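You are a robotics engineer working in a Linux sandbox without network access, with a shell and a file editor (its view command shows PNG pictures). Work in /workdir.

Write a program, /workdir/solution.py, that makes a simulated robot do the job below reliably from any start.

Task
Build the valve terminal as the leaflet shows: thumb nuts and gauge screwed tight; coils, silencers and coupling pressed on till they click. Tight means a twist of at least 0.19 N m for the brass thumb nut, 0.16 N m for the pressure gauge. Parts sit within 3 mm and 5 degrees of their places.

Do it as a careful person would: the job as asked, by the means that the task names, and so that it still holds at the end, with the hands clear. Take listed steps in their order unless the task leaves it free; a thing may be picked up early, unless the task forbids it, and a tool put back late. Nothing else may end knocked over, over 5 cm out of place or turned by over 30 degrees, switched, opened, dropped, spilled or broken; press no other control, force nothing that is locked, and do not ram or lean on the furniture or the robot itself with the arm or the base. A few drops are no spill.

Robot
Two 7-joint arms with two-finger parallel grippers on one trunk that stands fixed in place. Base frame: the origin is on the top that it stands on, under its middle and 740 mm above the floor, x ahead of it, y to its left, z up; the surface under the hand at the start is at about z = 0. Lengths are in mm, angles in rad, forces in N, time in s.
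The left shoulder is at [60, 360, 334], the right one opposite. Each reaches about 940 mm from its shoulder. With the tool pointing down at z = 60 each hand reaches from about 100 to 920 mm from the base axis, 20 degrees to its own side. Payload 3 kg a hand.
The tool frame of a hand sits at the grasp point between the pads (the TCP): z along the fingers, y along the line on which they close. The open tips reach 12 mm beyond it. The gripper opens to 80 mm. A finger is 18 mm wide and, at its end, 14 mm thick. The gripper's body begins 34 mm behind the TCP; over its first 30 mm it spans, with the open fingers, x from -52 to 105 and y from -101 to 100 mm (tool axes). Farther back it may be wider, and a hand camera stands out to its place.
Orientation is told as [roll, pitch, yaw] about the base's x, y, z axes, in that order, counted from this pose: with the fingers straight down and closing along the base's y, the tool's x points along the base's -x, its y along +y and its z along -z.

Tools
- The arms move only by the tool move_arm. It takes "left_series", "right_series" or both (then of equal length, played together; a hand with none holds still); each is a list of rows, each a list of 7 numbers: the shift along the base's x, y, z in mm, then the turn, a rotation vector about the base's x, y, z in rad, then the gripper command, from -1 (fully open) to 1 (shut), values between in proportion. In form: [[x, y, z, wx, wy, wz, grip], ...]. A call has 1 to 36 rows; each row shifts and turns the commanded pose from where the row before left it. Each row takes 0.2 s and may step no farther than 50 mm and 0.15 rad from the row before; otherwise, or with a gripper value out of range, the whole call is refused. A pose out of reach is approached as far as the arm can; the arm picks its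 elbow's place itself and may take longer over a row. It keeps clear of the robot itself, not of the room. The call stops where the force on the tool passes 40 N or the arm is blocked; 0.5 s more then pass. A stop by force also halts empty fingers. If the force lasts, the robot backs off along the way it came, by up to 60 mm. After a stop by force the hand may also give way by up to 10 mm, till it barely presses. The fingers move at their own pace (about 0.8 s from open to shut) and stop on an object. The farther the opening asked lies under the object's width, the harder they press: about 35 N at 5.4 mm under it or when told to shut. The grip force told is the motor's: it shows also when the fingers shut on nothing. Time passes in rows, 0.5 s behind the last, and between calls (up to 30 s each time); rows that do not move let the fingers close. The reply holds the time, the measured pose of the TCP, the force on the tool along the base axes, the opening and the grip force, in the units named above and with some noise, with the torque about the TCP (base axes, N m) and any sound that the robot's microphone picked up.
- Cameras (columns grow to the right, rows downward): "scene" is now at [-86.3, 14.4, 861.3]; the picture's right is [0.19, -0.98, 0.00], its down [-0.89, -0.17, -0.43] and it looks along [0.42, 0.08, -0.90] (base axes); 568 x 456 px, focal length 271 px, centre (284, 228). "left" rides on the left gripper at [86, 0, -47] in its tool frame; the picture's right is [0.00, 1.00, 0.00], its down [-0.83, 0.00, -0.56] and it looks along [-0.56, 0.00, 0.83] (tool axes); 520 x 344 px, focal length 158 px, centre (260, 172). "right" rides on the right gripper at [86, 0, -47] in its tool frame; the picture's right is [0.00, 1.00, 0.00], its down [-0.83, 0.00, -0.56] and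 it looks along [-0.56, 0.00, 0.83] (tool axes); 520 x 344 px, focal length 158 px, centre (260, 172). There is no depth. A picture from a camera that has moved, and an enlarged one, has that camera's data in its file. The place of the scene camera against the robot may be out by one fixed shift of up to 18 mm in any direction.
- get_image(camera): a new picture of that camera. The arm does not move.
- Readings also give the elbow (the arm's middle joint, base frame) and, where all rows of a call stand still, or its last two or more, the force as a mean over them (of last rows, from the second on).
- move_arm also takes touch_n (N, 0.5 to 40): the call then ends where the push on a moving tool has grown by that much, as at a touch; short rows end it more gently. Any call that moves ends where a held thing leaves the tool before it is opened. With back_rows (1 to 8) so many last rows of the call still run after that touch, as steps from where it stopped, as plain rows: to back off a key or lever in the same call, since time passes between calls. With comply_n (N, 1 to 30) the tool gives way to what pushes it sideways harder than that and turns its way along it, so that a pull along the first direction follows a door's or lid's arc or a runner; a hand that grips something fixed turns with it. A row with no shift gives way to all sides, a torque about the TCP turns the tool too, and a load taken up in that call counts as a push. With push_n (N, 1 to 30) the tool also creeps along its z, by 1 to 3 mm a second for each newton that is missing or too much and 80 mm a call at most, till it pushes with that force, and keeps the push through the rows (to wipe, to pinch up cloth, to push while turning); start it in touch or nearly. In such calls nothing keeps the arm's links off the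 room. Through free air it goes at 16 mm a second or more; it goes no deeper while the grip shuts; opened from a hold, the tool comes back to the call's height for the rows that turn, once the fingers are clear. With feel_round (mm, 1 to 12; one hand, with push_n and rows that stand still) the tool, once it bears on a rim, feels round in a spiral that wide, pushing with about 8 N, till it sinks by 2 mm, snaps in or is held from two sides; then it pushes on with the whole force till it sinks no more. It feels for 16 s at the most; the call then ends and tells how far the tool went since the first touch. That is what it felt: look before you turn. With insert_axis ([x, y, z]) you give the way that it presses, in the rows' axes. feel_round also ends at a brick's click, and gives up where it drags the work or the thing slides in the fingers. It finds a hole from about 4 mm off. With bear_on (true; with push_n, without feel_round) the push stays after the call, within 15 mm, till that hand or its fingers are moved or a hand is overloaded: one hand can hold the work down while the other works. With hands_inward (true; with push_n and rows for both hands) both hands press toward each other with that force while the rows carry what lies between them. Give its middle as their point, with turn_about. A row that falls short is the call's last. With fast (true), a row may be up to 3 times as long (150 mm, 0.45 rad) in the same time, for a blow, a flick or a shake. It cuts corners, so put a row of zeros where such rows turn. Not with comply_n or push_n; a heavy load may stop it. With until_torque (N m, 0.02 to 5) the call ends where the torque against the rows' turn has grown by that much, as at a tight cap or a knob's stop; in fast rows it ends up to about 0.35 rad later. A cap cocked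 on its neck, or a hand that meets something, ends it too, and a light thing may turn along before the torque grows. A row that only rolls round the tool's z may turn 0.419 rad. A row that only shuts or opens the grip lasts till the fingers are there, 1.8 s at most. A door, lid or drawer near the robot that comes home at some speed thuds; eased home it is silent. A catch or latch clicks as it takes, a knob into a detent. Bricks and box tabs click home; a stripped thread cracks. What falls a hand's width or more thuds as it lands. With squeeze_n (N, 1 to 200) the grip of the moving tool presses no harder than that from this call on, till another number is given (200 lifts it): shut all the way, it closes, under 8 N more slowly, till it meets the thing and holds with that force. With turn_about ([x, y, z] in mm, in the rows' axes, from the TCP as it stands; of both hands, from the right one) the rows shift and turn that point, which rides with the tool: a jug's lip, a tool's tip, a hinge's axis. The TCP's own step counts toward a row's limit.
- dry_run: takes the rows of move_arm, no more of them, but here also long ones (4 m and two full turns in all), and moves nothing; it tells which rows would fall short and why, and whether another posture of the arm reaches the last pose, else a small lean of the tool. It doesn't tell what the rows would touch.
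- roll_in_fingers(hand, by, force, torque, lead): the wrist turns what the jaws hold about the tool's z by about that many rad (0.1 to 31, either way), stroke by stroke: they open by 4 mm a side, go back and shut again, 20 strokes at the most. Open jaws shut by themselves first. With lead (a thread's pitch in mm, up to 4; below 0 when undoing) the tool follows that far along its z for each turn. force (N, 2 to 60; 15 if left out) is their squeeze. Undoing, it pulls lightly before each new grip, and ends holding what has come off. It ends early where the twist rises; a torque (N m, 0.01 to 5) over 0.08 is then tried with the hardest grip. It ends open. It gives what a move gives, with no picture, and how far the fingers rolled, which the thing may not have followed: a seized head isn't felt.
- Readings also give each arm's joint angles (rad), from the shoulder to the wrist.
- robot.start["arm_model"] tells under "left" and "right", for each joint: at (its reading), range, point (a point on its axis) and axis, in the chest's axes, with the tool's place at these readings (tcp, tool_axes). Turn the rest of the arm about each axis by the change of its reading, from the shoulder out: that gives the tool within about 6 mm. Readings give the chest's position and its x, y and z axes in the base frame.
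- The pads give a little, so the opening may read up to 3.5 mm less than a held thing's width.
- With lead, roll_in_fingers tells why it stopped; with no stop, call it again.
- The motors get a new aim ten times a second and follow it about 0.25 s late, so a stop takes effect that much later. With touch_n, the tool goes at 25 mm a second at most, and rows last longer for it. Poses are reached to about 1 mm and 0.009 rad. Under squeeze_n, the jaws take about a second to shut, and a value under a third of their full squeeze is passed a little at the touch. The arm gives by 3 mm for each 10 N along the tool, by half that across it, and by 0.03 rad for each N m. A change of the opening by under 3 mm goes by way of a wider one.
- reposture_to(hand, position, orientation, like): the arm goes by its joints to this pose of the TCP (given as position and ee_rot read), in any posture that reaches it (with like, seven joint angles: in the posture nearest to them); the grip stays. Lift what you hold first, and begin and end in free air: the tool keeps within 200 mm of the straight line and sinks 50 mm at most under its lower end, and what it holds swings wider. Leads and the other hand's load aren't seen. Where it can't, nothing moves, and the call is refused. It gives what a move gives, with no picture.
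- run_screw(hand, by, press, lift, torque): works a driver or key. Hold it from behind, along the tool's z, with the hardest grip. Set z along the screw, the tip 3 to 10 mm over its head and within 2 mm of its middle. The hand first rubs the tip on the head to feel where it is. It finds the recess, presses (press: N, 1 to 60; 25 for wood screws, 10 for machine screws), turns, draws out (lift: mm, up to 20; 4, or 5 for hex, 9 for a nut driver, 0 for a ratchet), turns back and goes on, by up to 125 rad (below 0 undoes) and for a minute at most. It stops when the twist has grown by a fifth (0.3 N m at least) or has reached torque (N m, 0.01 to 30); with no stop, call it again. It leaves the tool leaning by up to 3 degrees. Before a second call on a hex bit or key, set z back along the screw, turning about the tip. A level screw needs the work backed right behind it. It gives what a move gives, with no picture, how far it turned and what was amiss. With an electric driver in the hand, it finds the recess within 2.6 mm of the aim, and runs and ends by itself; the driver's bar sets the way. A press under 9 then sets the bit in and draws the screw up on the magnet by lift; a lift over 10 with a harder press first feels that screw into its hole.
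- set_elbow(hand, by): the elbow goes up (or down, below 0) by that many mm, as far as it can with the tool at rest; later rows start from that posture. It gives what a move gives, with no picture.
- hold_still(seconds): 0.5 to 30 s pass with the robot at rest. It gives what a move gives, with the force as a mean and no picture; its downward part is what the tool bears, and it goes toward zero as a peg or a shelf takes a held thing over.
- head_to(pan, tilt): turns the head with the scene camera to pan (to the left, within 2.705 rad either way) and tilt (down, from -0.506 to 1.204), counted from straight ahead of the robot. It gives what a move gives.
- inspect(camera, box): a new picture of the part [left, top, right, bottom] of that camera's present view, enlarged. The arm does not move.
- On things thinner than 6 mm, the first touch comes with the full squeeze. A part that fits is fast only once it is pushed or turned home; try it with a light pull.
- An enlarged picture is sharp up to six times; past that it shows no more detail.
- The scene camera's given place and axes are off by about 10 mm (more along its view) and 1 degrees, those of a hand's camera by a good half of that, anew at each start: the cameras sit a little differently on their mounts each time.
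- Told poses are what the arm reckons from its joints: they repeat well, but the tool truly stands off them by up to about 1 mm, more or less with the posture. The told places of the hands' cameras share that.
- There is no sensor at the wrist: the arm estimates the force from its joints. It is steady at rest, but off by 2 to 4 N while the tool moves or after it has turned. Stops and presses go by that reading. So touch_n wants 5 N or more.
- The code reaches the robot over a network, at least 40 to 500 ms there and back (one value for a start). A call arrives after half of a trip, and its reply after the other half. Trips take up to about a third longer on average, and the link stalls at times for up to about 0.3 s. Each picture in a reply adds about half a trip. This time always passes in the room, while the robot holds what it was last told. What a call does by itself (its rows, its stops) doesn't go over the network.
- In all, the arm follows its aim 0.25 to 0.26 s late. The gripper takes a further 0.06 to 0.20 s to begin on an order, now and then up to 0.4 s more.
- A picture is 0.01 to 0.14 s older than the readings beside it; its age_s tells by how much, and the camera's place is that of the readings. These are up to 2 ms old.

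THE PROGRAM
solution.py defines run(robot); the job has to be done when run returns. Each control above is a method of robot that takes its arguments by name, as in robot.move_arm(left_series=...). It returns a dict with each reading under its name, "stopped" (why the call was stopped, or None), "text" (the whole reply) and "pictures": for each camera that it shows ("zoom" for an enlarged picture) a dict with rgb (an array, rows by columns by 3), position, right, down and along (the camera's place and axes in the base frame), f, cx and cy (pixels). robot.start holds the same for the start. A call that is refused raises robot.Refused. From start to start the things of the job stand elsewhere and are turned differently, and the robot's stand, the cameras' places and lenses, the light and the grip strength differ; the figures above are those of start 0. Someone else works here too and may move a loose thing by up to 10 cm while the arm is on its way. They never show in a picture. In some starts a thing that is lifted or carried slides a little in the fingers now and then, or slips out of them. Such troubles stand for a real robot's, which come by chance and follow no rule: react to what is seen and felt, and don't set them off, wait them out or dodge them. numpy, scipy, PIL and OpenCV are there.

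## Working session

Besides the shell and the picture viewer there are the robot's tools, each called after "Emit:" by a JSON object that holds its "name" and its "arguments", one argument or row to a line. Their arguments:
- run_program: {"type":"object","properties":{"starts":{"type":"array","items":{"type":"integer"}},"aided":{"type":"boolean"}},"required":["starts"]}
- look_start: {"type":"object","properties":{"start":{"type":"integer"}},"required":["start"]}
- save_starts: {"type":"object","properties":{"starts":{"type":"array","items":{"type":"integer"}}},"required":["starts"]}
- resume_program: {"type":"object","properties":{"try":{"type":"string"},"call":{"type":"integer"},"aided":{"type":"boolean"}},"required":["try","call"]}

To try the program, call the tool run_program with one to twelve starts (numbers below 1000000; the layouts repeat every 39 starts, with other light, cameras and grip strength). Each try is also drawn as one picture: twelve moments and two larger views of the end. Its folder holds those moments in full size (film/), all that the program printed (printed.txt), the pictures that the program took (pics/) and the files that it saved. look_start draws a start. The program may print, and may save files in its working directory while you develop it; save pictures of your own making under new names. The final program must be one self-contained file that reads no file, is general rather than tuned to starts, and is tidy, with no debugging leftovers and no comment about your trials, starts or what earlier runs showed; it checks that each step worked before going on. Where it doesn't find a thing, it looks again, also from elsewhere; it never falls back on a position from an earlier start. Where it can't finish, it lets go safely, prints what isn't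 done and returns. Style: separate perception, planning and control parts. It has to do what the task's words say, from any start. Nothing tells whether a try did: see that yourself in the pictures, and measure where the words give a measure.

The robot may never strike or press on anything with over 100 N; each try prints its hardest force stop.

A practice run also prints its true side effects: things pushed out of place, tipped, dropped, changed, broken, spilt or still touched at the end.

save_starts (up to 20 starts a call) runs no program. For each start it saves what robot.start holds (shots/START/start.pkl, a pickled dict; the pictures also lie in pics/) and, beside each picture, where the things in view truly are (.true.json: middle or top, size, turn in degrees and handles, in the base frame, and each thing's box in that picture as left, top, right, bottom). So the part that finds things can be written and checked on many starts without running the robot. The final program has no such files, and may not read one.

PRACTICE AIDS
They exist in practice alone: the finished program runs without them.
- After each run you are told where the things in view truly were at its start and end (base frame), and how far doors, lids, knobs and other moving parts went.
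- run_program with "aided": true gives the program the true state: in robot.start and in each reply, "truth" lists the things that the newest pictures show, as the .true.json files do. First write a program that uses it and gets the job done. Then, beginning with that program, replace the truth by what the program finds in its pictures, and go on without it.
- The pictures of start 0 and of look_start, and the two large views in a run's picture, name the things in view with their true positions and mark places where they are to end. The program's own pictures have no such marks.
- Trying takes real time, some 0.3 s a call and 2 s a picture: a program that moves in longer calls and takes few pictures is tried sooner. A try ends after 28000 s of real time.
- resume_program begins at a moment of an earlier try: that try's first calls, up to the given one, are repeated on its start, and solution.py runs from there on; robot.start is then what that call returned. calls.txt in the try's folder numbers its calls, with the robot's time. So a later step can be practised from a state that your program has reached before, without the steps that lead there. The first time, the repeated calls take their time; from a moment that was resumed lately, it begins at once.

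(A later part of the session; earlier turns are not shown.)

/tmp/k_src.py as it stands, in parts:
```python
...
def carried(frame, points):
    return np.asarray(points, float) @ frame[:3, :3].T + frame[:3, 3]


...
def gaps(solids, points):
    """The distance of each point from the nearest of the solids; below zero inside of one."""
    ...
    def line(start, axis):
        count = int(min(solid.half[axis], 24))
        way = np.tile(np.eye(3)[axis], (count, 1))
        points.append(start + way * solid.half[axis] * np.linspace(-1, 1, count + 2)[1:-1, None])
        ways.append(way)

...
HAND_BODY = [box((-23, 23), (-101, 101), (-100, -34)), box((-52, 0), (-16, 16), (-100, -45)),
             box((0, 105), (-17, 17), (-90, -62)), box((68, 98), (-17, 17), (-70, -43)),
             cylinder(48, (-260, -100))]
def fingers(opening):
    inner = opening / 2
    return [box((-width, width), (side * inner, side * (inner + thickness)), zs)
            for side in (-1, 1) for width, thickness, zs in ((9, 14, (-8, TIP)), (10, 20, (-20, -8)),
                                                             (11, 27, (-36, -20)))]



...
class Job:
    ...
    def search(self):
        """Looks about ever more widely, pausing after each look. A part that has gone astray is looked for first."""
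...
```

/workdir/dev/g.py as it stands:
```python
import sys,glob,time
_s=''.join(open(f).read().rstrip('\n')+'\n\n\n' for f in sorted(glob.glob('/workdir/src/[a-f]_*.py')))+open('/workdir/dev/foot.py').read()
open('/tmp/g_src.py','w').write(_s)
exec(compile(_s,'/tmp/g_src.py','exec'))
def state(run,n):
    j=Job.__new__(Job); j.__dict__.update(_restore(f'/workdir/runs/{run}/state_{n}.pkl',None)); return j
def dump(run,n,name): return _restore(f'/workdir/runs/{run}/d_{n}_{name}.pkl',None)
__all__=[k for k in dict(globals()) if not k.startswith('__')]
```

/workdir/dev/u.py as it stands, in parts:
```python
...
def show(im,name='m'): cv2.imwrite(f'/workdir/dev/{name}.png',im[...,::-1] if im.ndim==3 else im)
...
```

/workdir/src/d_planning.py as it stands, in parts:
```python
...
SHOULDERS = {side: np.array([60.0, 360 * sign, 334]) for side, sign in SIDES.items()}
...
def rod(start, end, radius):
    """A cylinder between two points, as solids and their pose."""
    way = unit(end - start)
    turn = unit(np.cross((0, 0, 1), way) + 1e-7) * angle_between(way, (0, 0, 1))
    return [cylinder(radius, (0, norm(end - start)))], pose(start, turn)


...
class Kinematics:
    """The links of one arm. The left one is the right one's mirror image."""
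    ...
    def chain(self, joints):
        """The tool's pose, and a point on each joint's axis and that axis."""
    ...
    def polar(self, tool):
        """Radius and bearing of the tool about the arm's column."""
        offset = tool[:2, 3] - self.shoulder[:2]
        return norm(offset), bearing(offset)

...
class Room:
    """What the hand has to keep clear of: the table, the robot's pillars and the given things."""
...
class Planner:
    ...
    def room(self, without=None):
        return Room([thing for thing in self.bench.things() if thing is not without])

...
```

Emit:
{"name": "run_program", "arguments": {
  "starts": [43,44,54,53,49,48],
  "aided": true
}}

```text
start 43: the program ran to its end; ended at 907 s after 646 calls; force stops 1, the hardest at 40 N; side effects: none; picture: runs/022_start43/film.png
truly, at the start (base frame, mm): seal plate middle [235.0, 102.0, 12.0], turned -91.0 degrees; solenoid valve middle [497.0, 207.0, 26.0], turned 179.0 degrees; seal plate middle [229.0, 146.0, 12.0], turned -93.0 degrees; solenoid valve middle [337.0, 269.0, 26.0], turned -52.0 degrees; seal plate middle [225.0, 215.0, 12.0], turned -88.0 degrees; blanking block middle [318.0, 135.0, 14.0], turned -87.0 degrees; seal plate middle [230.0, 266.0, 12.0], turned -90.0 degrees; solenoid valve middle [390.0, 86.0, 26.0], turned -175.0 degrees; clamp bar middle [404.0, -295.0, 4.0], turned -94.0 degrees; brass thumb nut middle [42.0, -241.0, 8.0], turned -73.0 degrees; brass thumb nut middle [382.0, -120.0, 8.0], turned -122.0 degrees; valve coil middle [369.0, 3.0, 14.0], turned -121.0 degrees; valve coil middle [114.0, 62.0, 14.0], turned -169.0 degrees; valve coil middle [454.0, -200.0, 14.0], turned -163.0 degrees; pressure gauge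 middle [331.0, -299.0, 17.0], turned -59.0 degrees; silencer middle [192.0, 19.0, 23.0], turned 121.0 degrees
truly, at the end (base frame, mm): seal plate middle [305.0, -34.0, 30.0], turned -90.0 degrees; solenoid valve middle [305.0, -34.0, 58.0], turned -90.0 degrees; solenoid valve middle [305.0, -166.0, 58.0], turned -90.0 degrees; seal plate middle [305.0, -78.0, 30.0], turned -90.0 degrees; blanking block middle [305.0, -122.0, 46.0], turned -90.0 degrees; solenoid valve middle [305.0, -78.0, 58.0], turned -90.0 degrees; clamp bar middle [289.0, -99.0, 64.0], turned 90.0 degrees; brass thumb nut middle [289.0, 8.0, 76.0], turned -105.0 degrees; valve coil middle [369.0, 3.0, 14.0], turned -121.0 degrees; valve coil middle [454.0, -200.0, 14.0], turned -163.0 degrees; silencer middle [192.0, 19.0, 23.0], turned 121.0 degrees
^^^
  File "solution.py", line 1689, in reposture
    reply = self.read(self.robot.reposture_to(hand=self.side, position=tool[:3, 3].tolist(),
                      ~~~~~~~~~~~~~~~~~~~~~~~^^^^^^^^^^^^^^^^^^^^^^^^^^^^^^^^^^^^^^^^^^^^^^^
                                              orientation=angles.tolist(), like=posture.tolist()))
                                              ^^^^^^^^^^^^^^^^^^^^^^^^^^^^^^^^^^^^^^^^^^^^^^^^^^^
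  File "solution.py", line 2142, in g
    if s.t > s.limit: raise SystemError('dev limit')
                      ^^^^^^^^^^^^^^^^^^^^^^^^^^^^^^
SystemError: dev limit

start 44: the program ran to its end; ended at 484 s after 287 calls; force stops 1, the hardest at 40 N; side effects: vt nut0 is still touched; picture: runs/022_start44/film.png
truly, at the start (base frame, mm): seal plate middle [230.0, 192.0, 12.0], turned -86.0 degrees; solenoid valve middle [412.0, -33.0, 26.0], turned -150.0 degrees; seal plate middle [232.0, 245.0, 12.0], turned -97.0 degrees; solenoid valve middle [495.0, 338.0, 26.0], turned 80.0 degrees; seal plate middle [230.0, 322.0, 12.0], turned -90.0 degrees; blanking block middle [229.0, 431.0, 14.0], turned 121.0 degrees; seal plate middle [230.0, 366.0, 12.0], turned -90.0 degrees; solenoid valve middle [403.0, 381.0, 26.0], turned -136.0 degrees; clamp bar middle [447.0, -240.0, 4.0], turned 91.0 degrees; brass thumb nut middle [432.0, 36.0, 8.0], turned -1.0 degrees; brass thumb nut middle [175.0, -377.0, 8.0], turned -77.0 degrees; valve coil middle [300.0, 239.0, 14.0], turned 28.0 degrees; valve coil middle [129.0, 199.0, 14.0], turned -79.0 degrees; valve coil middle [412.0, 183.0, 14.0], turned -20.0 degrees; pressure gauge middle [315.0, -318.0, 17.0], turned 89.0 degrees; silencer middle [301.0, -207.0, 23.0], turned -103.0 degrees
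truly, at the end (base frame, mm): seal plate middle [305.0, 66.0, 30.0], turned -90.0 degrees; solenoid valve middle [412.0, -33.0, 26.0], turned -150.0 degrees; seal plate middle [305.0, 22.0, 30.0], turned -90.0 degrees; solenoid valve middle [495.0, 338.0, 26.0], turned 80.0 degrees; seal plate middle [391.0, 93.0, 2.0], turned 135.0 degrees; blanking block middle [229.0, 431.0, 14.0], turned 121.0 degrees; seal plate middle [562.0, -319.0, 2.0], turned 90.0 degrees; solenoid valve middle [403.0, 381.0, 26.0], turned -136.0 degrees; clamp bar middle [447.0, -240.0, 4.0], turned 91.0 degrees; brass thumb nut middle [539.0, -221.0, 8.0], turned 30.0 degrees; valve coil middle [300.0, 239.0, 14.0], turned 28.0 degrees; valve coil middle [129.0, 199.0, 14.0], turned -79.0 degrees; valve coil middle [412.0, 183.0, 14.0], turned -20.0 degrees; pressure gauge middle [315.0, -318.0, 17.0], turned 89.0 degrees; silencer middle [301.0, -207.0, 23.0], turned -103.0 degrees; silencer middle [351.0, -76.0, 23.0], turned -11.0 degrees
, push_n=force, insert_axis=[0, 0, -1], **options)["text"]
           ~~~~~~~~~^^^^^^^^^^^^^^^^^^^^^^^^^^^^^^^^^^^^^^^^^^^^^^^^^^^^^^^^^^^^^^^^^^^^^^^^^^^^^^^^^^^^^^^^^^^^^^^
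  File "solution.py", line 1571, in play
    reply = self.read(self.robot.move_arm(**{self.side + "_series": self.rows(tools, openings)}, **options))
                      ~~~~~~~~~~~~~~~~~~~^^^^^^^^^^^^^^^^^^^^^^^^^^^^^^^^^^^^^^^^^^^^^^^^^^^^^^^^^^^^^^^^^^
  File "solution.py", line 2142, in g
    if s.t > s.limit: raise SystemError('dev limit')
                      ^^^^^^^^^^^^^^^^^^^^^^^^^^^^^^
SystemError: dev limit

start 54: the program ran to its end; ended at 715 s after 439 calls; force stops 2, the hardest at 40 N; side effects: none; picture: runs/022_start54/film.png
truly, at the start (base frame, mm): seal plate middle [179.0, 42.0, 12.0], turned -104.0 degrees; solenoid valve middle [293.0, 41.0, 26.0], turned -79.0 degrees; seal plate middle [178.0, 102.0, 12.0], turned -81.0 degrees; solenoid valve middle [378.0, -99.0, 26.0], turned -18.0 degrees; seal plate middle [188.0, 171.0, 12.0], turned -88.0 degrees; blanking block middle [37.0, 189.0, 14.0], turned 38.0 degrees; seal plate middle [180.0, 216.0, 12.0], turned -90.0 degrees; solenoid valve middle [368.0, 299.0, 26.0], turned -71.0 degrees; clamp bar middle [450.0, -387.0, 4.0], turned 172.0 degrees; brass thumb nut middle [141.0, -135.0, 8.0], turned -156.0 degrees; brass thumb nut middle [233.0, -330.0, 8.0], turned 135.0 degrees; valve coil middle [357.0, -10.0, 14.0], turned 85.0 degrees; valve coil middle [370.0, -197.0, 14.0], turned 89.0 degrees; valve coil middle [332.0, 107.0, 14.0], turned -97.0 degrees; pressure gauge middle [220.0, -556.0, 17.0], turned 120.0 degrees; silencer middle [278.0, -450.0, 23.0], turned -143.0 degrees
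truly, at the end (base frame, mm): solenoid valve middle [255.0, -128.0, 58.0], turned -90.0 degrees; solenoid valve middle [255.0, -84.0, 58.0], turned -90.0 degrees; seal plate middle [255.0, -172.0, 30.0], turned 90.0 degrees; blanking block middle [-35.0, 170.0, 14.0], turned 28.0 degrees; seal plate middle [255.0, -216.0, 30.0], turned -89.0 degrees; solenoid valve middle [368.0, 299.0, 26.0], turned -71.0 degrees; clamp bar middle [450.0, -387.0, 4.0], turned 172.0 degrees; brass thumb nut middle [141.0, -135.0, 8.0], turned -156.0 degrees; brass thumb nut middle [233.0, -330.0, 8.0], turned 135.0 degrees; valve coil middle [357.0, -10.0, 14.0], turned 85.0 degrees; valve coil middle [370.0, -197.0, 14.0], turned 89.0 degrees; valve coil middle [332.0, 107.0, 14.0], turned -97.0 degrees; silencer middle [278.0, -450.0, 23.0], turned -143.0 degrees; silencer middle [301.0, -264.0, 23.0], turned -132.0 degrees; cylinder cap middle [180.0, 365.0, 7.0], turned -90.0 degrees; cylinder cap middle [255.0, 365.0, 7.0], turned -90.0 degrees
^^^
  File "solution.py", line 1689, in reposture
    reply = self.read(self.robot.reposture_to(hand=self.side, position=tool[:3, 3].tolist(),
                      ~~~~~~~~~~~~~~~~~~~~~~~^^^^^^^^^^^^^^^^^^^^^^^^^^^^^^^^^^^^^^^^^^^^^^^
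                                              orientation=angles.tolist(), like=posture.tolist()))
                                              ^^^^^^^^^^^^^^^^^^^^^^^^^^^^^^^^^^^^^^^^^^^^^^^^^^^
  File "solution.py", line 2142, in g
    if s.t > s.limit: raise SystemError('dev limit')
                      ^^^^^^^^^^^^^^^^^^^^^^^^^^^^^^
SystemError: dev limit

start 53: the program ran to its end; ended at 301 s after 208 calls; force stops 0; side effects: vt seal1 is still touched; picture: runs/022_start53/film.png
truly, at the start (base frame, mm): seal plate middle [277.0, -199.0, 12.0], turned -86.0 degrees; solenoid valve middle [135.0, -106.0, 26.0], turned 73.0 degrees; seal plate middle [279.0, -141.0, 12.0], turned -90.0 degrees; solenoid valve middle [400.0, -21.0, 26.0], turned 59.0 degrees; seal plate middle [285.0, -89.0, 12.0], turned -83.0 degrees; blanking block middle [119.0, -182.0, 14.0], turned -175.0 degrees; seal plate middle [280.0, -34.0, 12.0], turned -90.0 degrees; solenoid valve middle [451.0, -198.0, 26.0], turned 136.0 degrees; clamp bar middle [506.0, -705.0, 4.0], turned -166.0 degrees; valve coil middle [456.0, -426.0, 14.0], turned 95.0 degrees; valve coil middle [372.0, -211.0, 14.0], turned 146.0 degrees; valve coil middle [211.0, -247.0, 14.0], turned -83.0 degrees; silencer middle [464.0, -277.0, 23.0], turned -146.0 degrees; hose coupling middle [440.0, -481.0, 17.0], turned 84.0 degrees; valve leaflet middle [662.0, -347.0, 133.0], turned -87.0 degrees; cylinder cap middle [430.0, 115.0, 7.0], turned -90.0 degrees
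truly, at the end (base frame, mm): seal plate middle [277.0, -199.0, 12.0], turned -86.0 degrees; solenoid valve middle [135.0, -106.0, 26.0], turned 73.0 degrees; seal plate middle [359.0, -412.0, 107.0], turned 88.0 degrees; solenoid valve middle [400.0, -21.0, 26.0], turned 59.0 degrees; seal plate middle [355.0, -334.0, 30.0], turned -90.0 degrees; blanking block middle [119.0, -182.0, 14.0], turned -175.0 degrees; seal plate middle [355.0, -378.0, 30.0], turned -90.0 degrees; solenoid valve middle [451.0, -198.0, 26.0], turned 136.0 degrees; clamp bar middle [506.0, -705.0, 4.0], turned -166.0 degrees; brass thumb nut middle [208.0, -448.0, 8.0], turned -44.0 degrees; brass thumb nut middle [157.0, -455.0, 8.0], turned 175.0 degrees; valve coil middle [456.0, -426.0, 14.0], turned 95.0 degrees; valve coil middle [372.0, -211.0, 14.0], turned 146.0 degrees; valve coil middle [211.0, -247.0, 14.0], turned -83.0 degrees; pressure gauge middle [184.0, -552.0, 17.0], turned 106.0 degrees; silencer middle [464.0, -277.0, 23.0], turned -146.0 degrees

start 49: the program ran to its end; ended at 1576 s after 799 calls; force stops 0; side effects: none; picture: runs/022_start49/film.png
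truly, at the start (base frame, mm): seal plate middle [285.0, -103.0, 12.0], turned -88.0 degrees; solenoid valve middle [89.0, -128.0, 26.0], turned -142.0 degrees; seal plate middle [281.0, -50.0, 12.0], turned -103.0 degrees; solenoid valve middle [206.0, 0.0, 26.0], turned -29.0 degrees; seal plate middle [286.0, 19.0, 12.0], turned -97.0 degrees; blanking block middle [386.0, -111.0, 14.0], turned -117.0 degrees; seal plate middle [280.0, 66.0, 12.0], turned -90.0 degrees; solenoid valve middle [408.0, 0.0, 26.0], turned -59.0 degrees; brass thumb nut middle [446.0, -530.0, 8.0], turned 131.0 degrees; brass thumb nut middle [525.0, -571.0, 8.0], turned -48.0 degrees; valve coil middle [441.0, -281.0, 14.0], turned -113.0 degrees; valve coil middle [433.0, -334.0, 14.0], turned -17.0 degrees; valve coil middle [175.0, 61.0, 14.0], turned 73.0 degrees; silencer middle [492.0, -513.0, 23.0], turned -66.0 degrees; silencer middle [183.0, -275.0, 23.0], turned -123.0 degrees; hose coupling middle [476.0, -616.0, 17.0], turned 85.0 degrees
truly, at the end (base frame, mm): solenoid valve middle [355.0, -366.0, 57.0], turned -90.0 degrees; solenoid valve middle [355.0, -234.0, 58.0], turned -90.0 degrees; blanking block middle [355.0, -322.0, 46.0], turned -90.0 degrees; solenoid valve middle [355.0, -278.0, 58.0], turned -90.0 degrees; clamp bar middle [339.0, -300.0, 64.0], turned 90.0 degrees; brass thumb nut middle [339.0, -408.0, 75.0], turned -86.0 degrees; brass thumb nut middle [339.0, -192.0, 75.0], turned -29.0 degrees; valve coil middle [391.0, 105.0, 14.0], turned -86.0 degrees; valve coil middle [369.0, -278.0, 74.0], turned 13.0 degrees; valve coil middle [369.0, -234.0, 74.0], turned 148.0 degrees; silencer middle [492.0, -513.0, 23.0], turned -66.0 degrees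; silencer middle [183.0, -275.0, 23.0], turned -123.0 degrees; hose coupling middle [476.0, -616.0, 17.0], turned 85.0 degrees; cylinder cap middle [430.0, 215.0, 7.0], turned -90.0 degrees; cylinder cap middle [355.0, 215.0, 7.0], turned -90.0 degrees; cylinder cap middle [280.0, 215.0, 7.0], turned -90.0 degrees
^^^
  File "solution.py", line 1674, in swing
    self.follow(tools)
    ~~~~~~~~~~~^^^^^^^
  File "solution.py", line 1581, in follow
    reply = self.play(chunk, **options)
  File "solution.py", line 1571, in play
    reply = self.read(self.robot.move_arm(**{self.side + "_series": self.rows(tools, openings)}, **options))
                      ~~~~~~~~~~~~~~~~~~~^^^^^^^^^^^^^^^^^^^^^^^^^^^^^^^^^^^^^^^^^^^^^^^^^^^^^^^^^^^^^^^^^^
  File "solution.py", line 2142, in g
    if s.t > s.limit: raise SystemError('dev limit')
                      ^^^^^^^^^^^^^^^^^^^^^^^^^^^^^^
SystemError: dev limit

start 48: the program ran to its end; ended at 1679 s after 929 calls; force stops 1, the hardest at 40 N; side effects: none; picture: runs/022_start48/film.png
truly, at the start (base frame, mm): seal plate middle [284.0, 250.0, 12.0], turned -97.0 degrees; solenoid valve middle [182.0, 68.0, 26.0], turned 161.0 degrees; seal plate middle [280.0, 310.0, 12.0], turned -75.0 degrees; solenoid valve middle [449.0, 412.0, 26.0], turned 95.0 degrees; seal plate middle [280.0, 360.0, 12.0], turned -90.0 degrees; blanking block middle [204.0, 302.0, 14.0], turned 36.0 degrees; seal plate middle [280.0, 416.0, 12.0], turned -90.0 degrees; solenoid valve middle [194.0, 186.0, 26.0], turned -99.0 degrees; clamp bar middle [390.0, -258.0, 4.0], turned -72.0 degrees; brass thumb nut middle [455.0, 226.0, 8.0], turned 42.0 degrees; brass thumb nut middle [169.0, -271.0, 8.0], turned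 -135.0 degrees; valve coil middle [384.0, 463.0, 14.0], turned -128.0 degrees; valve coil middle [239.0, 495.0, 14.0], turned 61.0 degrees; valve coil middle [424.0, 348.0, 14.0], turned -82.0 degrees; pressure gauge middle [123.0, -67.0, 17.0], turned -15.0 degrees; silencer middle [422.0, -87.0, 9.0], turned 91.0 degrees
truly, at the end (base frame, mm): seal plate middle [355.0, 116.0, 30.0], turned -90.0 degrees; solenoid valve middle [355.0, 72.0, 58.0], turned -90.0 degrees; seal plate middle [355.0, -16.0, 30.0], turned 90.0 degrees; solenoid valve middle [355.0, 116.0, 58.0], turned -90.0 degrees; seal plate middle [355.0, 72.0, 30.0], turned -90.0 degrees; blanking block middle [355.0, 28.0, 46.0], turned 91.0 degrees; seal plate middle [355.0, 28.0, 30.0], turned 90.0 degrees; solenoid valve middle [355.0, -16.0, 57.0], turned -90.0 degrees; clamp bar middle [339.0, 50.0, 64.0], turned -90.0 degrees; brass thumb nut middle [339.0, 158.0, 76.0], turned 116.0 degrees; brass thumb nut middle [339.0, -58.0, 75.0], turned -161.0 degrees; valve coil middle [369.0, 72.0, 74.0], turned 173.0 degrees; valve coil middle [369.0, -16.0, 74.0], turned -89.0 degrees; valve coil middle [369.0, 116.0, 74.0], turned -82.0 degrees; pressure gauge middle [287.0, 20.0, 38.0], turned 42.0 degrees; silencer middle [287.0, -40.0, 39.0], turned 157.0 degrees
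```

```bash
cd /workdir; cat dev/s.sh; for s in 43 44 54 53 49 48; do echo "=== $s"; grep -nE "^(trying|giving|not done|END)" runs/022_start$s/out.txt | cut -c1-130 | sed 's/trying again: //' | awk -F: '{k=$2; if(k!=p) print; p=k}' | head -14; done
```

```text
#!/bin/bash
# shorten log lines
sed -e 's/TRUE-est/TE/g; s/stopped in row/ST/; s/; the commanded pose is now the measured one//; s/until_torque/ut/; s/ (\(left\|right\) hand)//; s/ q $//; s/ q  / /' | cut -c1-${1:-200}
=== 43
188:the left arm finds no way to [305. -77. 114.]
452:the left arm finds no way to [ 305. -165.  124.]
591:the right arm finds no way to [  45. -237.  127.]
606:the right arm finds no way to [  40. -239.  127.]
628:the left arm finds no way to [  40. -239.  127.]
644:the left arm finds no way to [  45. -237.  127.]
663:the right arm finds no way to [  46. -238.  127.]
679:the right arm finds no way to [  40. -239.  127.]
700:the left arm finds no way to [  46. -238.  127.]
714:the left arm finds no way to [  40. -239.  127.]
736:the right arm finds no way to [  45. -237.  127.]
754:the right arm finds no way to [  40. -239.  127.]
778:the left arm finds no way to [  45. -237.  127.]
827:END t907 real 1123 cpu 140
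=== 44
123:the left arm finds no way to [304.  65. 114.]
397:END t484 real 644 cpu 111
=== 54
290:the right arm was stopped: stopped in row 5 (right hand): the held thing left the tool; the commanded pose is no
388:the left arm finds no way to [ 37. 191. 119.]
392:the left arm was stopped: stopped (left hand): the arm was blocked; the commanded pose is now the measured one
425:the left arm finds no way to [-233.  698.  325.]
467:the right arm finds no way to [ 35. 191. 124.]
504:the left arm finds no way to [-36. 172. 124.]
538:the right arm finds no way to [-36. 172. 124.]
584:END t715 real 896 cpu 148
=== 53
222:the seal plate stays 12.1 mm short of its seat
236:the seal plate stays 11.8 mm short of its seat
238:there is no place to set the seal plate down
274:giving up: too many attempts have failed
276:there is no place to set the seal plate down
316:giving up: too many attempts have failed
317:not done: put on the seal plate
338:END t301 real 405 cpu 36
=== 49
131:the valve coil is not where it was seen
168:the right arm finds no way to [ 183. -275.  138.]
171:the right arm finds no way to [ 184. -276.  138.]
174:the right arm finds no way to [ 184. -275.  138.]
670:the right arm finds no way to [ 340. -409.  114.]
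786:the valve coil is not where it was seen
1076:END t1576 real 1941 cpu 331
=== 48
120:the left arm finds no way to [356. 116. 114.]
257:the left arm finds no way to [356. -16. 116.]
286:the seal plate is not seen on its seat
351:the solenoid valve stays 8.1 mm short of its seat
440:the left arm finds no way to [206. 301. 119.]
494:the blanking block stays 6.9 mm short of its seat
659:the right arm finds no way to [ 173. -272.  117.]
690:the right arm finds no way to [ 172. -272.  117.]
707:the left arm fell short of [ 170. -271.   37.]
728:the left arm finds no way to [ 170. -271.  117.]
932:the left arm fell short of [239. 495.  46.]
935:the left arm finds no way to [239. 495. 125.]
1153:END t1678 real 2065 cpu 148
```

```bash
cd /workdir; sed -n '170,192p;578,592p' runs/022_start43/out.txt | sed 's/{hand: [a-z]*, position.*like/like/; s/F \[[^]]*\] T [-0-9.]* //' | dev/s.sh 290
```

```text
fit[fetch]: plate(225.0,215.9,10.0 y-178.4 t0.0 m0.91) -> plate(225.2,216.2,9.9 y-178.6 t0.1 m0.96)  TE [-0.2 -1.2  0.1] y-88.0 t0
fit[fetch]: plate(225.2,216.2,9.9 y-178.6 t0.1 m0.96) -> plate(225.1,216.0,9.8 y-178.4 t0.1 m0.92)  TE [-0.1 -1.   0.2] y-88.0 t0
  #136 t171  {left: 1} [225.3, 215.7, 34.6] [0.002, 0.0, 1.606] o 73.5
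  #137 t172  {left: 4, touch_n: 8} [225.5, 216.4, 19.2] [0.002, 0.0, 1.606] o 73.5
  #138 t173  {left: 1, touch_n: 8} [225.7, 216.5, 19.4] [0.002, 0.0, 1.606] o 73.5
  #139 t174  {left: 1, touch_n: 8} [225.7, 216.5, 19.4] [0.002, 0.0, 1.606] o 73.5
  #140 t175  {left: 1, touch_n: 8} [225.7, 216.5, 19.4] [0.002, 0.0, 1.606] o 73.5
  #141 t176  {left: 1} [225.6, 216.5, 19.3] [0.002, 0.0, 1.599] o 55.5
  #142 t179  {left: 5} [225.6, 217.2, 114.2] [0.003, 0.004, 1.599] o 55.5
  #143 t182 reposture_to like: [-0.5, 0.23, 1.4, 2.67, 1.88, -0.16, -1.02]} [348.2, 110.3, 121.5] [-0.344, -0.167, 0.075] o 55.5 q [-0.5, 0.2, 1.4, 2.7, 1.8, -0.1, -0.9]
  #144 reposture_to {'hand': 'left', 'position': [364.19, -20.7, 148.73], 'orientation': [0.0, -0.54, -1.58], 'like': [-0.28, 0.29, 1.22, 2.57, 1.06, 0.09, -1.76]} REFUSED it found no way there; nothing moved
  #144 reposture_to {'hand': 'left', 'position': [356.66, -20.56, 148.21], 'orientation': [-0.01, -0.53, -1.58], 'like': [-0.3, 0.27, 1.23, 2.59, 1.0, 0.1, -1.69]} REFUSED it found no way there; nothing moved
  #144 reposture_to {'hand': 'left', 'position': [329.35, -50.94, 158.36], 'orientation': [-0.17, -0.61, -1.58], 'like': [-0.41, 0.39, 1.36, 2.57, 0.85, 0.19, -1.59]} REFUSED it found no way there; nothing moved
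  #144 reposture_to {'hand': 'left', 'position': [329.35, -50.94, 158.36], 'orientation': [-0.17, -0.61, -1.58], 'like': [-0.41, 0.39, 1.36, 2.57, 0.85, 0.19, -1.59]} REFUSED it found no way there; nothing moved
  #144 reposture_to {'hand': 'left', 'position': [358.73, -4.66, 135.97], 'orientation': [0.02, -0.48, -1.57], 'like': [-0.14, 0.23, 1.08, 2.6, 1.12, 0.08, -1.77]} REFUSED it found no way there; nothing moved
  #144 reposture_to {'hand': 'left', 'position': [358.73, -4.66, 135.97], 'orientation': [0.02, -0.48, -1.57], 'like': [-0.14, 0.23, 1.08, 2.6, 1.12, 0.08, -1.77]} REFUSED it found no way there; nothing moved
  #144 reposture_to {'hand': 'left', 'position': [384.02, 1.03, 193.38], 'orientation': [-0.56, 0.05, 0.51], 'like': [-0.61, -0.14, 1.57, 2.57, 1.56, 0.21, 0.03]} REFUSED it found no way there; nothing moved
  #144 reposture_to {'hand': 'left', 'position': [384.02, 1.03, 193.38], 'orientation': [-0.56, 0.05, 0.51], 'like': [-0.61, -0.14, 1.57, 2.57, 1.56, 0.21, 0.03]} REFUSED it found no way there; nothing moved
trying again: the left arm finds no way to [305. -77. 114.]
  #144 t185  {left: 1} [348.1, 110.6, 132.3] [-0.342, -0.168, 0.077] o 55.5
  #145 reposture_to {'hand': 'left', 'position': [366.65, -27.02, 156.33], 'orientation': [0.02, -0.58, -1.57], 'like': [-0.39, 0.37, 1.33, 2.58, 1.01, 0.01, -1.73]} REFUSED it found no way there; nothing moved
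  #145 reposture_to {'hand': 'left', 'position': [366.65, -27.02, 156.33], 'orientation': [0.02, -0.58, -1.57], 'like': [-0.39, 0.37, 1.33, 2.58, 1.01, 0.01, -1.73]} REFUSED it found no way there; nothing moved
  #145 reposture_to {'hand': 'left', 'position': [346.11, -60.88, 179.55], 'orientation': [-0.12, -0.7, -1.57], 'like': [-0.51, 0.49, 1.45, 2.56, 0.85, 0.1, -1.63]} REFUSED it found no way there; nothing moved
plan: thumb nut of 1: right cost 14.7 nut(43.6,-242.3,0.0 y112.5 t0.0 m0.99) [44.9,-237.2,25.2 h75 l-60] w24.5 o42.5 c0.0 cpu0.7
  #428 t650 reposture_to like: [-0.4, -0.13, 1.5, 2.62, 0.16, 0.74, -2.15]} [246.3, -20.1, 139.5] [0.195, -0.068, 3.098] o 32.0 q [-0.4, -0.1, 1.5, 2.6, 0.1, 0.7, -2.1]
  #429 t651 reposture_to like: [0.36, -0.06, 0.77, 2.64, -0.04, 1.04, -1.28]} [208.7, -75.9, 146.1] [0.455, 0.192, 2.475] o 32.0 q [0.4, -0.1, 0.8, 2.6, -0.0, 1.0, -1.3]
  #430 t653 reposture_to like: [1.12, -0.0, 0.04, 2.65, -0.23, 1.34, -0.42]} [195.8, -151.7, 151.3] [0.3, 0.815, 1.862] o 32.0 q [0.7, -0.0, 0.5, 2.6, -0.2, 1.3, -0.4]
  #431 reposture_to {'hand': 'right', 'position': [44.91, -237.24, 127.22], 'orientation': [-0.0, 1.05, 1.31], 'like': [1.04, -0.05, 0.44, 2.9, 0.17, 1.33, 0.03]} REFUSED it found no way there; nothing moved
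  #431 reposture_to {'hand': 'right', 'position': [44.91, -237.24, 127.22], 'orientation': [-0.0, 1.05, 1.31], 'like': [1.04, -0.05, 0.44, 2.9, 0.17, 1.33, 0.03]} REFUSED it found no way there; nothing moved
  #431 reposture_to {'hand': 'right', 'position': [44.91, -237.23, 127.22], 'orientation': [0.0, 1.05, 1.31], 'like': [1.59, -0.04, -0.11, 2.91, 0.15, 1.32, 0.05]} REFUSED it found no way there; nothing moved
  #431 reposture_to {'hand': 'right', 'position': [44.91, -237.23, 127.22], 'orientation': [0.0, 1.05, 1.31], 'like': [1.59, -0.04, -0.11, 2.91, 0.15, 1.32, 0.05]} REFUSED it found no way there; nothing moved
  #431 reposture_to {'hand': 'right', 'position': [44.9, -237.22, 127.21], 'orientation': [-0.0, 1.05, 1.31], 'like': [0.25, -0.13, 1.28, 2.9, 0.25, 1.35, -0.06]} REFUSED it found no way there; nothing moved
  #431 reposture_to {'hand': 'right', 'position': [44.9, -237.22, 127.21], 'orientation': [-0.0, 1.05, 1.31], 'like': [0.25, -0.13, 1.28, 2.9, 0.25, 1.35, -0.06]} REFUSED it found no way there; nothing moved
  #431 t656 reposture_to like: [1.41, -0.03, -0.1, 2.78, -0.06, 1.33, -0.17]} [116.4, -186.1, 135.7] [0.197, 0.92, 1.618] o 32.0 q [1.3, -0.0, -0.0, 2.8, -0.1, 1.3, -0.2]
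  #432 reposture_to {'hand': 'right', 'position': [44.9, -237.24, 127.22], 'orientation': [0.0, 1.05, 1.31], 'like': [2.17, -0.05, -0.71, 2.91, 0.12, 1.32, 0.08]} REFUSED it found no way there; nothing moved
  #432 reposture_to {'hand': 'right', 'position': [44.9, -237.24, 127.22], 'orientation': [0.0, 1.05, 1.31], 'like': [2.17, -0.05, -0.71, 2.91, 0.12, 1.32, 0.08]} REFUSED it found no way there; nothing moved
trying again: the right arm finds no way to [  45. -237.  127.]
  #432 t657  {right: 1} [116.0, -186.0, 135.4] [0.197, 0.92, 1.621] o 42.0
```

```bash
cd /workdir/dev; cat > t41.py <<'E'
import re,glob,numpy as np,pickle
from g import *
R=[]
for f in sorted(glob.glob('/workdir/runs/022_start*/out.txt')):
    last={}; 
    for l in open(f):
        if not l.startswith('  #'): continue
        h='left' if 'left' in l[:60] else 'right' if 'right' in l[:60] else None
        if not h or 'dry' in l[:14] or 'inspect' in l: continue
        v=[np.array(eval(x)) for x in re.findall(r'\[[-0-9., e]+\]',l)]
        if 'reposture_to' in l:
            ref='REFUSED' in l
            if h in last: R.append((f[-10:-8],l.split()[0],h,last[h],v[0],v[1],v[2],ref and l.split('REFUSED')[1][:30]))
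            if ref: continue
            v=v[3:]
        if len(v)>=2: last[h]=(v[0],v[1],float(re.search(r' o ([0-9.]+)',l).group(1)))
print(len(R),sum(bool(r[-1]) for r in R),set(r[-1] for r in R))
seen=set()
for r in R:
    if r[-1]:
        rad=norm(r[4][:2]-SHOULDERS['left'][:2]),norm(r[4][:2]-SHOULDERS['right'][:2]),norm(r[4][:2])
        k=(r[0],r[2],*(r[3][0]/20).round())
        if k not in seen and min(rad[:2])>150: print(r[0],r[1],r[2][0],r[3][0].round(),r[3][1].round(1),'o',r[3][2],'->',r[4].round(),r[5].round(1),r[6].round(1),np.round(rad))
        seen.add(k)
E
python t41.py | sed 's/  */ /g; s/\. / /g; s/\.\]/]/g'; sed -n '193,204p' ../runs/022_start43/out.txt | grep -v REFUSED | sed 's/{hand: [a-z]*, position.*like/like/; s/F \[[^]]*\] T [-0-9.]* //' | ./s.sh 200
```

```text
1039 256 {False, ' it found no way there; nothin'}
43 #144 l [348 110 122] [-0.3 -0.2 0.1] o 55.5 -> [364 -21 149] [ 0 -0.5 -1.6] [-0.3 0.3 1.2 2.6 1.1 0.1 -1.8] [487 456 365]
43 #145 l [348 111 132] [-0.3 -0.2 0.1] o 55.5 -> [367 -27 156] [ 0 -0.6 -1.6] [-0.4 0.4 1.3 2.6 1 0 -1.7] [494 453 368]
43 #316 l [390 249 92] [-0 0.3 -0.8] o 69.8 -> [336 267 128] [ 0 0.2 -0.9] [-1.7 0.7 1.8 2.9 -1 0.9 0.2] [291 685 429]
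43 #331 l [337 268 128] [ 0.1 -0 -0.9] o 56.0 -> [446 79 116] [ 0.4 -0.2 -1.3] [ 1.5 0.4 -1 2.5 -1.6 -0.1 1.1] [478 585 453]
43 #332 l [453 161 204] [-0 -0.5 -0.5] o 56.0 -> [501 35 169] [ 0.4 -0.5 -1 ] [ 1.4 0.3 -0.9 2.4 -1.4 -0.1 1.1] [548 592 503]
43 #334 l [502 156 230] [ 0.2 -0.6 -0.9] o 56.0 -> [537 30 203] [ 0.6 -0.3 -1.4] [ 1.3 0.3 -0.8 2.3 -1.5 0 0.8] [580 616 538]
43 #436 r [-51 111 518] [0.2 0.6 0.5] o 42.0 -> [-249 -4 458] [0.3 0.5 1.4] [ 0.9 -0.4 1 2 0.8 1.8 0.5] [478 471 249]
43 #437 r [-86 106 422] [0.3 0.5 1.7] o 42.0 -> [-217 74 170] [0.5 0.5 3 ] [ 1.6 0.6 0.6 1.7 -0.3 1.6 -0.5] [398 515 229]
43 #446 l [589 399 446] [ 0.4 0.6 -1.2] o 70.0 -> [ 51 -153 288] [-0 0.5 3 ] [ 0.6 -0 1.1 2.2 -0.6 1.1 -1.2] [513 207 161]
43 #449 l [ 39 -195 393] [ 0.2 0.1 -2 ] o 70.0 -> [-269 -128 501] [-0.7 0.2 -1.7] [0.6 0.1 1.4 1.7 0.6 1.4 0.3] [588 403 298]
43 #469 r [ 437 -244 622] [-1 -0.2 0 ] o 42.0 -> [ 98 38 511] [-0.7 0 1 ] [ 0.6 -0.4 0.9 1.9 -0.2 1.8 0.4] [324 400 105]
43 #471 r [152 149 342] [ 0.3 -0.4 2.3] o 42.0 -> [-180 57 335] [ 0.3 -0 3 ] [ 1.5 -0.1 0.5 2.1 0.2 1.4 -1 ] [386 481 189]
43 #472 r [ 15 159 385] [0.2 0.1 2.3] o 42.0 -> [-336 -240 204] [0.8 0.7 2.3] [1.2 0.2 1.3 2.5 0.8 1.2 0 ] [719 414 413]
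43 #486 l [261 -71 217] [-0.5 0.4 -1.1] o 43.0 -> [-346 -19 525] [0.4 0.2 3.1] [ 1.2 -0.3 1.2 1.8 -0.2 1.3 -0.8] [556 531 347]
43 #487 l [ -74 -142 564] [-0.8 -0.6 -1.8] o 43.0 -> [ -85 -169 388] [-0.3 -0.3 -2.3] [ 1.2 -0.1 0.5 2 0.5 1.2 -0.9] [549 240 189]
43 #501 r [213 172 128] [0.2 0 1.1] o 42.0 -> [-96 121 205] [0 0.1 1.8] [ 1.1 0.2 0.8 2.2 -0.1 0.9 0.2] [286 505 154]
43 #504 r [294 82 550] [-0.3 0.1 3 ] o 42.0 -> [-148 108 398] [-0.1 -0.2 -2.9] [ 1.5 -0.2 0.4 2.2 0.4 1.1 -1.6] [327 512 183]
43 #506 r [134 168 293] [ 0.1 -0 1.9] o 42.0 -> [-200 54 217] [0.4 0.3 2.2] [ 0.9 0.4 1.2 2.1 -0 1.2 -0 ] [402 489 207]
43 #507 r [ 64 174 302] [0.2 0 1.8] o 42.0 -> [-388 -234 320] [ 1 -0.3 -3.1] [ 0.8 -0 1.7 2.2 0.9 1.5 -1.1] [744 465 453]
43 #526 l [ 119 -159 281] [-0.3 0 -1.1] o 43.0 -> [ 46 -145 234] [ 0.2 0.2 -2 ] [ 1 0.1 0.7 2.2 -0.3 1 -0.1] [505 216 152]
44 #93 l [337 136 97] [-0.3 -0.1 0.6] o 55.4 -> [342 66 107] [-0.2 -0.2 -0.5] [ 0.4 0.1 0.5 2.8 0.8 0.1 -0.4] [407 511 348]
44 #94 l [336 136 128] [-0.3 -0.1 0.6] o 55.4 -> [390 53 150] [-0 -0.5 -1.2] [-0.6 0.3 1.5 2.7 1.2 -0.1 -1.6] [450 529 394]
44 #120 l [341 165 114] [-0.3 -0.2 -0 ] o 55.4 -> [362 61 131] [ 0.1 -0.4 -1.7] [-0.6 0.2 1.5 2.8 1 0 -1.8] [425 518 367]
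44 #146 l [407 263 106] [-0 0.4 2.3] o 69.5 -> [230 322 123] [ 0.1 -0.1 -3.1] [-1.6 0.3 1.8 2.8 2.8 -0.4 0.5] [174 703 396]
44 #168 r [186 229 628] [-0.2 0.5 -2.7] o 80.0 -> [228 321 115] [-0 0 3.1] [ 1.3 0.7 -0 1.6 0 0.8 -1.8] [173 701 394]
48 #90 l [406 233 110] [-0.2 -0.2 0.5] o 55.5 -> [419 143 120] [-0.1 -0.3 -0.6] [ 0.3 0.1 0.4 2.7 0.9 0.1 -0.8] [420 618 443]
48 #124 l [281 360 114] [0 0 1.6] o 55.5 -> [529 453 214] [-0.3 0.6 2.9] [ 0.9 -0 -1.3 2.5 -2 -0 -1.7] [479 939 697]
48 #159 l [424 272 105] [-0.2 0.3 2.6] o 55.5 -> [456 145 115] [ 0.1 0.3 -2.6] [ 0.9 0.2 -0.5 2.6 -0.9 0.1 -1.3] [450 642 479]
48 #187 l [427 230 122] [-0.3 -0.2 0.3] o 55.1 -> [455 81 150] [ 0.1 -0.6 -1.5] [-0.7 0.3 1.3 2.6 0.9 0.1 -1.8] [484 592 463]
48 #188 l [426 229 134] [-0.3 -0.2 0.3] o 55.1 -> [500 141 129] [-0.2 -0.4 -0.6] [-0.3 0.3 0.8 2.6 0.9 0 -1.1] [492 667 520]
48 #315 l [339 328 88] [-0 0.2 -2.9] o 70.5 -> [206 301 126] [-0.1 -0.2 2.2] [ 2.3 0.4 -1.8 2.9 -2.8 -0.5 -0.8] [157 676 364]
48 #320 l [368 364 104] [-0.2 -0.2 1.4] o 70.5 -> [206 301 119] [ 0 -0.1 2.2] [-1.2 0.2 1.8 2.9 2.7 -0.5 0.1] [157 677 365]
48 #321 l [389 293 102] [-0.1 0.2 1.9] o 70.5 -> [206 301 119] [ 0 -0.1 2.2] [-1.2 0.2 1.8 2.9 2.7 -0.5 0.1] [157 677 365]
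48 #327 l [275 242 127] [0.1 0.1 2.9] o 70.5 -> [206 300 125] [-0.1 -0.2 2.2] [ 2.4 0.3 -1.8 2.9 -2.8 -0.5 -0.8] [157 676 364]
49 #341 r [ 90 -127 124] [-0 -0 -2.5] o 55.7 -> [341 -20 203] [ 0.4 0.5 -1.6] [ 0 -0.1 1.1 2.6 2.2 -0.1 0.6] [473 441 341]
49 #508 r [ 492 -500 114] [-0.3 -0.1 0.5] o 23.9 -> [ 460 -416 103] [-0.3 0 1.2] [ 0.5 0.2 -0.9 2.6 -1.7 -0.2 0.2] [873 404 620]
49 #509 r [ 519 -427 190] [-0.5 -0.2 1 ] o 23.9 -> [ 469 -390 191] [-0.5 0 1.5] [-1.4 -0.2 1.1 2.6 -2 -0.3 0.2] [855 410 610]
53 #78 l [457 69 297] [ 0 0 -0.8] o 80.0 -> [ 41 -147 288] [ 0 0 -1.8] [ 1.2 -0.1 0.4 2.2 -0 1 -0.2] [507 214 152]
54 #131 l [277 -78 165] [ 0.1 -0.5 -1.3] o 55.5 -> [307 -90 135] [ 0.4 -0.2 -2 ] [ 1.7 0.4 -0.9 2.4 -1.5 -0.2 0.6] [513 366 320]
54 #181 l [ 254 -173 110] [ 0 0 -1.6] o 70.5 -> [ -88 -141 242] [-0.5 0.2 -1.5] [ 1.5 0.1 0.2 2.2 0.6 1 -0.1] [523 264 167]
54 #238 r [293 23 151] [ 0 -0 1.6] o 80.0 -> [ 53 189 378] [-0.2 -0.3 1.8] [ 1.2 -0.2 0.4 2.3 -0 0.7 -0.1] [171 549 197]
54 #295 l [182 64 114] [-0.4 -0.1 -0.6] o 69.8 -> [ 37 191 127] [-0.2 0.2 -0.9] [-0.2 0.4 1.8 2.9 2.8 -0.5 -2.1] [171 551 194]
54 #296 l [186 115 98] [-0.3 0 -0.2] o 69.8 -> [ 37 191 127] [-0.2 0.2 -0.9] [-0.2 0.4 1.8 2.9 2.8 -0.5 -2.1] [171 551 194]
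54 #319 l [-279 33 167] [-0.3 0.1 0.6] o 73.8 -> [385 -27 251] [-0.6 0.3 2.4] [ 1.2 -0 -0.2 2.4 -0.9 0.9 -2.1] [505 466 386]
54 #320 l [-223 -48 182] [-0.2 0.2 1.1] o 73.8 -> [436 12 289] [ 0 0.4 -2.9] [ 0.8 -0.1 0 2.4 -0.4 0.7 -1.8] [512 529 436]
54 #323 l [-336 62 511] [-0.1 -0.4 2.7] o 73.8 -> [ 82 -127 475] [-0.1 -0.3 -2.3] [ 0.7 -0.4 0.6 2 0.5 1.4 -1.2] [488 234 151]
54 #332 r [446 -5 288] [-0.1 -0.1 1 ] o 80.0 -> [-46 178 280] [-0.2 -0.1 2.2] [ 1.1 -0 0.6 2.3 -0.1 0.7 -0.3] [211 549 184]
54 #340 r [ 45 183 97] [ 0.1 -0.1 1.4] o 42.0 -> [ 35 191 124] [ 0 -0 0.7] [ 1.6 0.3 0 2.2 -0 0.6 1 ] [171 551 194]
54 #341 r [ 45 184 118] [ 0.1 -0.1 1.4] o 74.0 -> [-211 108 214] [ 0.2 -0.3 2.6] [ 0.9 0.3 1.2 2.3 0.1 0.6 -0.7] [371 541 237]
54 #343 r [256 98 164] [0.3 0.2 2.1] o 74.0 -> [ -4 133 105] [ 0.2 -0 -2.7] [ 0.8 0.6 1 2.2 -0.6 1 -1.4] [236 497 133]
54 #356 l [ 210 -164 324] [-0.2 -0.5 -1.2] o 73.8 -> [-379 31 258] [-0.6 -0.2 -1.4] [ 1 -0.1 1.6 2.4 1.3 0.1 -0.1] [548 588 380]
54 #359 l [-183 -134 210] [-0.9 -0.1 -1.8] o 73.8 -> [-482 232 256] [-0.9 0.9 -1.5] [1.3 0.4 1.5 2.4 1.7 0.4 0 ] [557 803 535]
54 #363 l [ 99 81 143] [ 0.2 -0.1 -2.2] o 73.8 -> [-36 171 124] [ 0 0 -2.6] [ 0.3 0.1 1.9 2.8 2.8 -0.4 -3.3] [212 540 175]
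54 #375 r [329 82 313] [0.2 0.1 0.6] o 42.0 -> [-12 176 260] [-0.1 -0.2 1.1] [ 1.7 0 0 2.3 -0.3 0.8 0.8] [197 541 177]
54 #379 r [ 86 144 136] [-0.1 0.2 1 ] o 42.0 -> [-36 171 124] [0 0 0.5] [ 1.7 0.3 0 2.3 -0 0.6 1.3] [212 539 175]
trying again: the left arm finds no way to [305. -77. 114.]
  #145 t189  {left: 1} [348.1, 110.5, 132.5] [-0.342, -0.169, 0.075] o 55.5
  #146 t193 reposture_to like: [-0.33, 0.29, 1.11, 2.41, 1.3, 0.31, -1.14]} [436.8, -26.7, 184.5] [-0.649, -0.41, -0.485] o 55.5 q [-0.3, 0.3, 1.1, 2.4, 1.3, 0.3, -1.1]
  #147 t195 reposture_to like: [0.29, 0.24, 0.21, 2.37, 0.61, 0.54, -0.45]} [501.4, 92.6, 133.2] [-0.356, -0.059, -0.403] o 55.5 q [0.3, 0.2, 0.2, 2.4, 0.6, 0.5, -0.5]
  #148 t197 reposture_to like: [0.91, 0.19, -0.69, 2.33, -0.07, 0.77, 0.23]} [552.3, 274.1, 173.5] [0.183, 0.061, -0.031] o 55.5 q [0.9, 0.2, -0.7, 2.3, -0.1, 0.8, 0.2]
```

```bash
cd /workdir/dev; export OMP_NUM_THREADS=1; cat > t42.py <<'E'
import re,glob,numpy as np,pickle
from g import *
from u import show
R=[]
for f in sorted(glob.glob('/workdir/runs/022_start*/out.txt')):
    run=f.split('/')[-2]; ns=sorted(int(x.split('_')[-1][:-4]) for x in glob.glob(f'/workdir/runs/{run}/state_*.pkl')); S={}
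    last={}
    for l in open(f):
        if not l.startswith('  #'): continue
        h='left' if 'left' in l[:60] else 'right' if 'right' in l[:60] else None
        if not h or 'dry' in l[:14] or 'inspect' in l: continue
        v=[np.array(eval(x)) for x in re.findall(r'\[[-0-9., e]+\]',l)]; n=int(l.split()[0][1:])
        if 'reposture_to' in l and h in last and n>ns[0]:
            m=max(x for x in ns if x<n)
            if m not in S: S[m]=state(run,m).planner.room()
            K=Kinematics(h); T,P,_=K.chain(v[2])
            if v[0][0]>200 and K.polar(T)[0]>220 and min(norm(v[0][:2]-s[:2]) for s in SHOULDERS.values())>220:
                cl=[]
                for q in np.linspace(last[h],v[2],8):
                    T,P,_=K.chain(q); pts=S[m].points
                    cl.append((gaps(HAND_BODY+fingers(56),carried(inv(T),pts)).min(),gaps(rod(P[3],P[4],55)[0],carried(inv(rod(P[3],P[4],55)[1]),pts)).min(),gaps(rod(P[3],P[4],1)[0],carried(inv(rod(P[3],P[4],1)[1])@T,Room.HAND_POINTS[Room.HAND_POINTS[:,2]>-101])).min()))
                R.append((run[-2:],n,'REFUSED' in l,np.min(cl,0),v[2],cl[-1]))
        if 'REFUSED' not in l and len(v[-1])==7 and ' q [' in l: last[h]=v[-1]
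im=np.full((500,1500,3),255,np.uint8)
for r in sorted(R,key=lambda r:r[2]):
    c=(255,0,0) if r[2] else (0,0,0)
    cv2.circle(im,(int(min(r[3][0],240)*2),int(500-r[3][2]*2)),3,c,-1)
    cv2.circle(im,(int(750+r[4][4]*75),int(400-r[4][5]*150)),3,c,-1)
    cv2.circle(im,(int(1300+r[4][6]*75),int(400-r[4][5]*150)),3,c,-1)
for g in range(0,500,100): cv2.line(im,(0,g),(1500,g),(200,)*3); cv2.line(im,(g,0),(g,500),(200,)*3)
show(im)
E
python t42.py && echo ok
```

```text
ok
```

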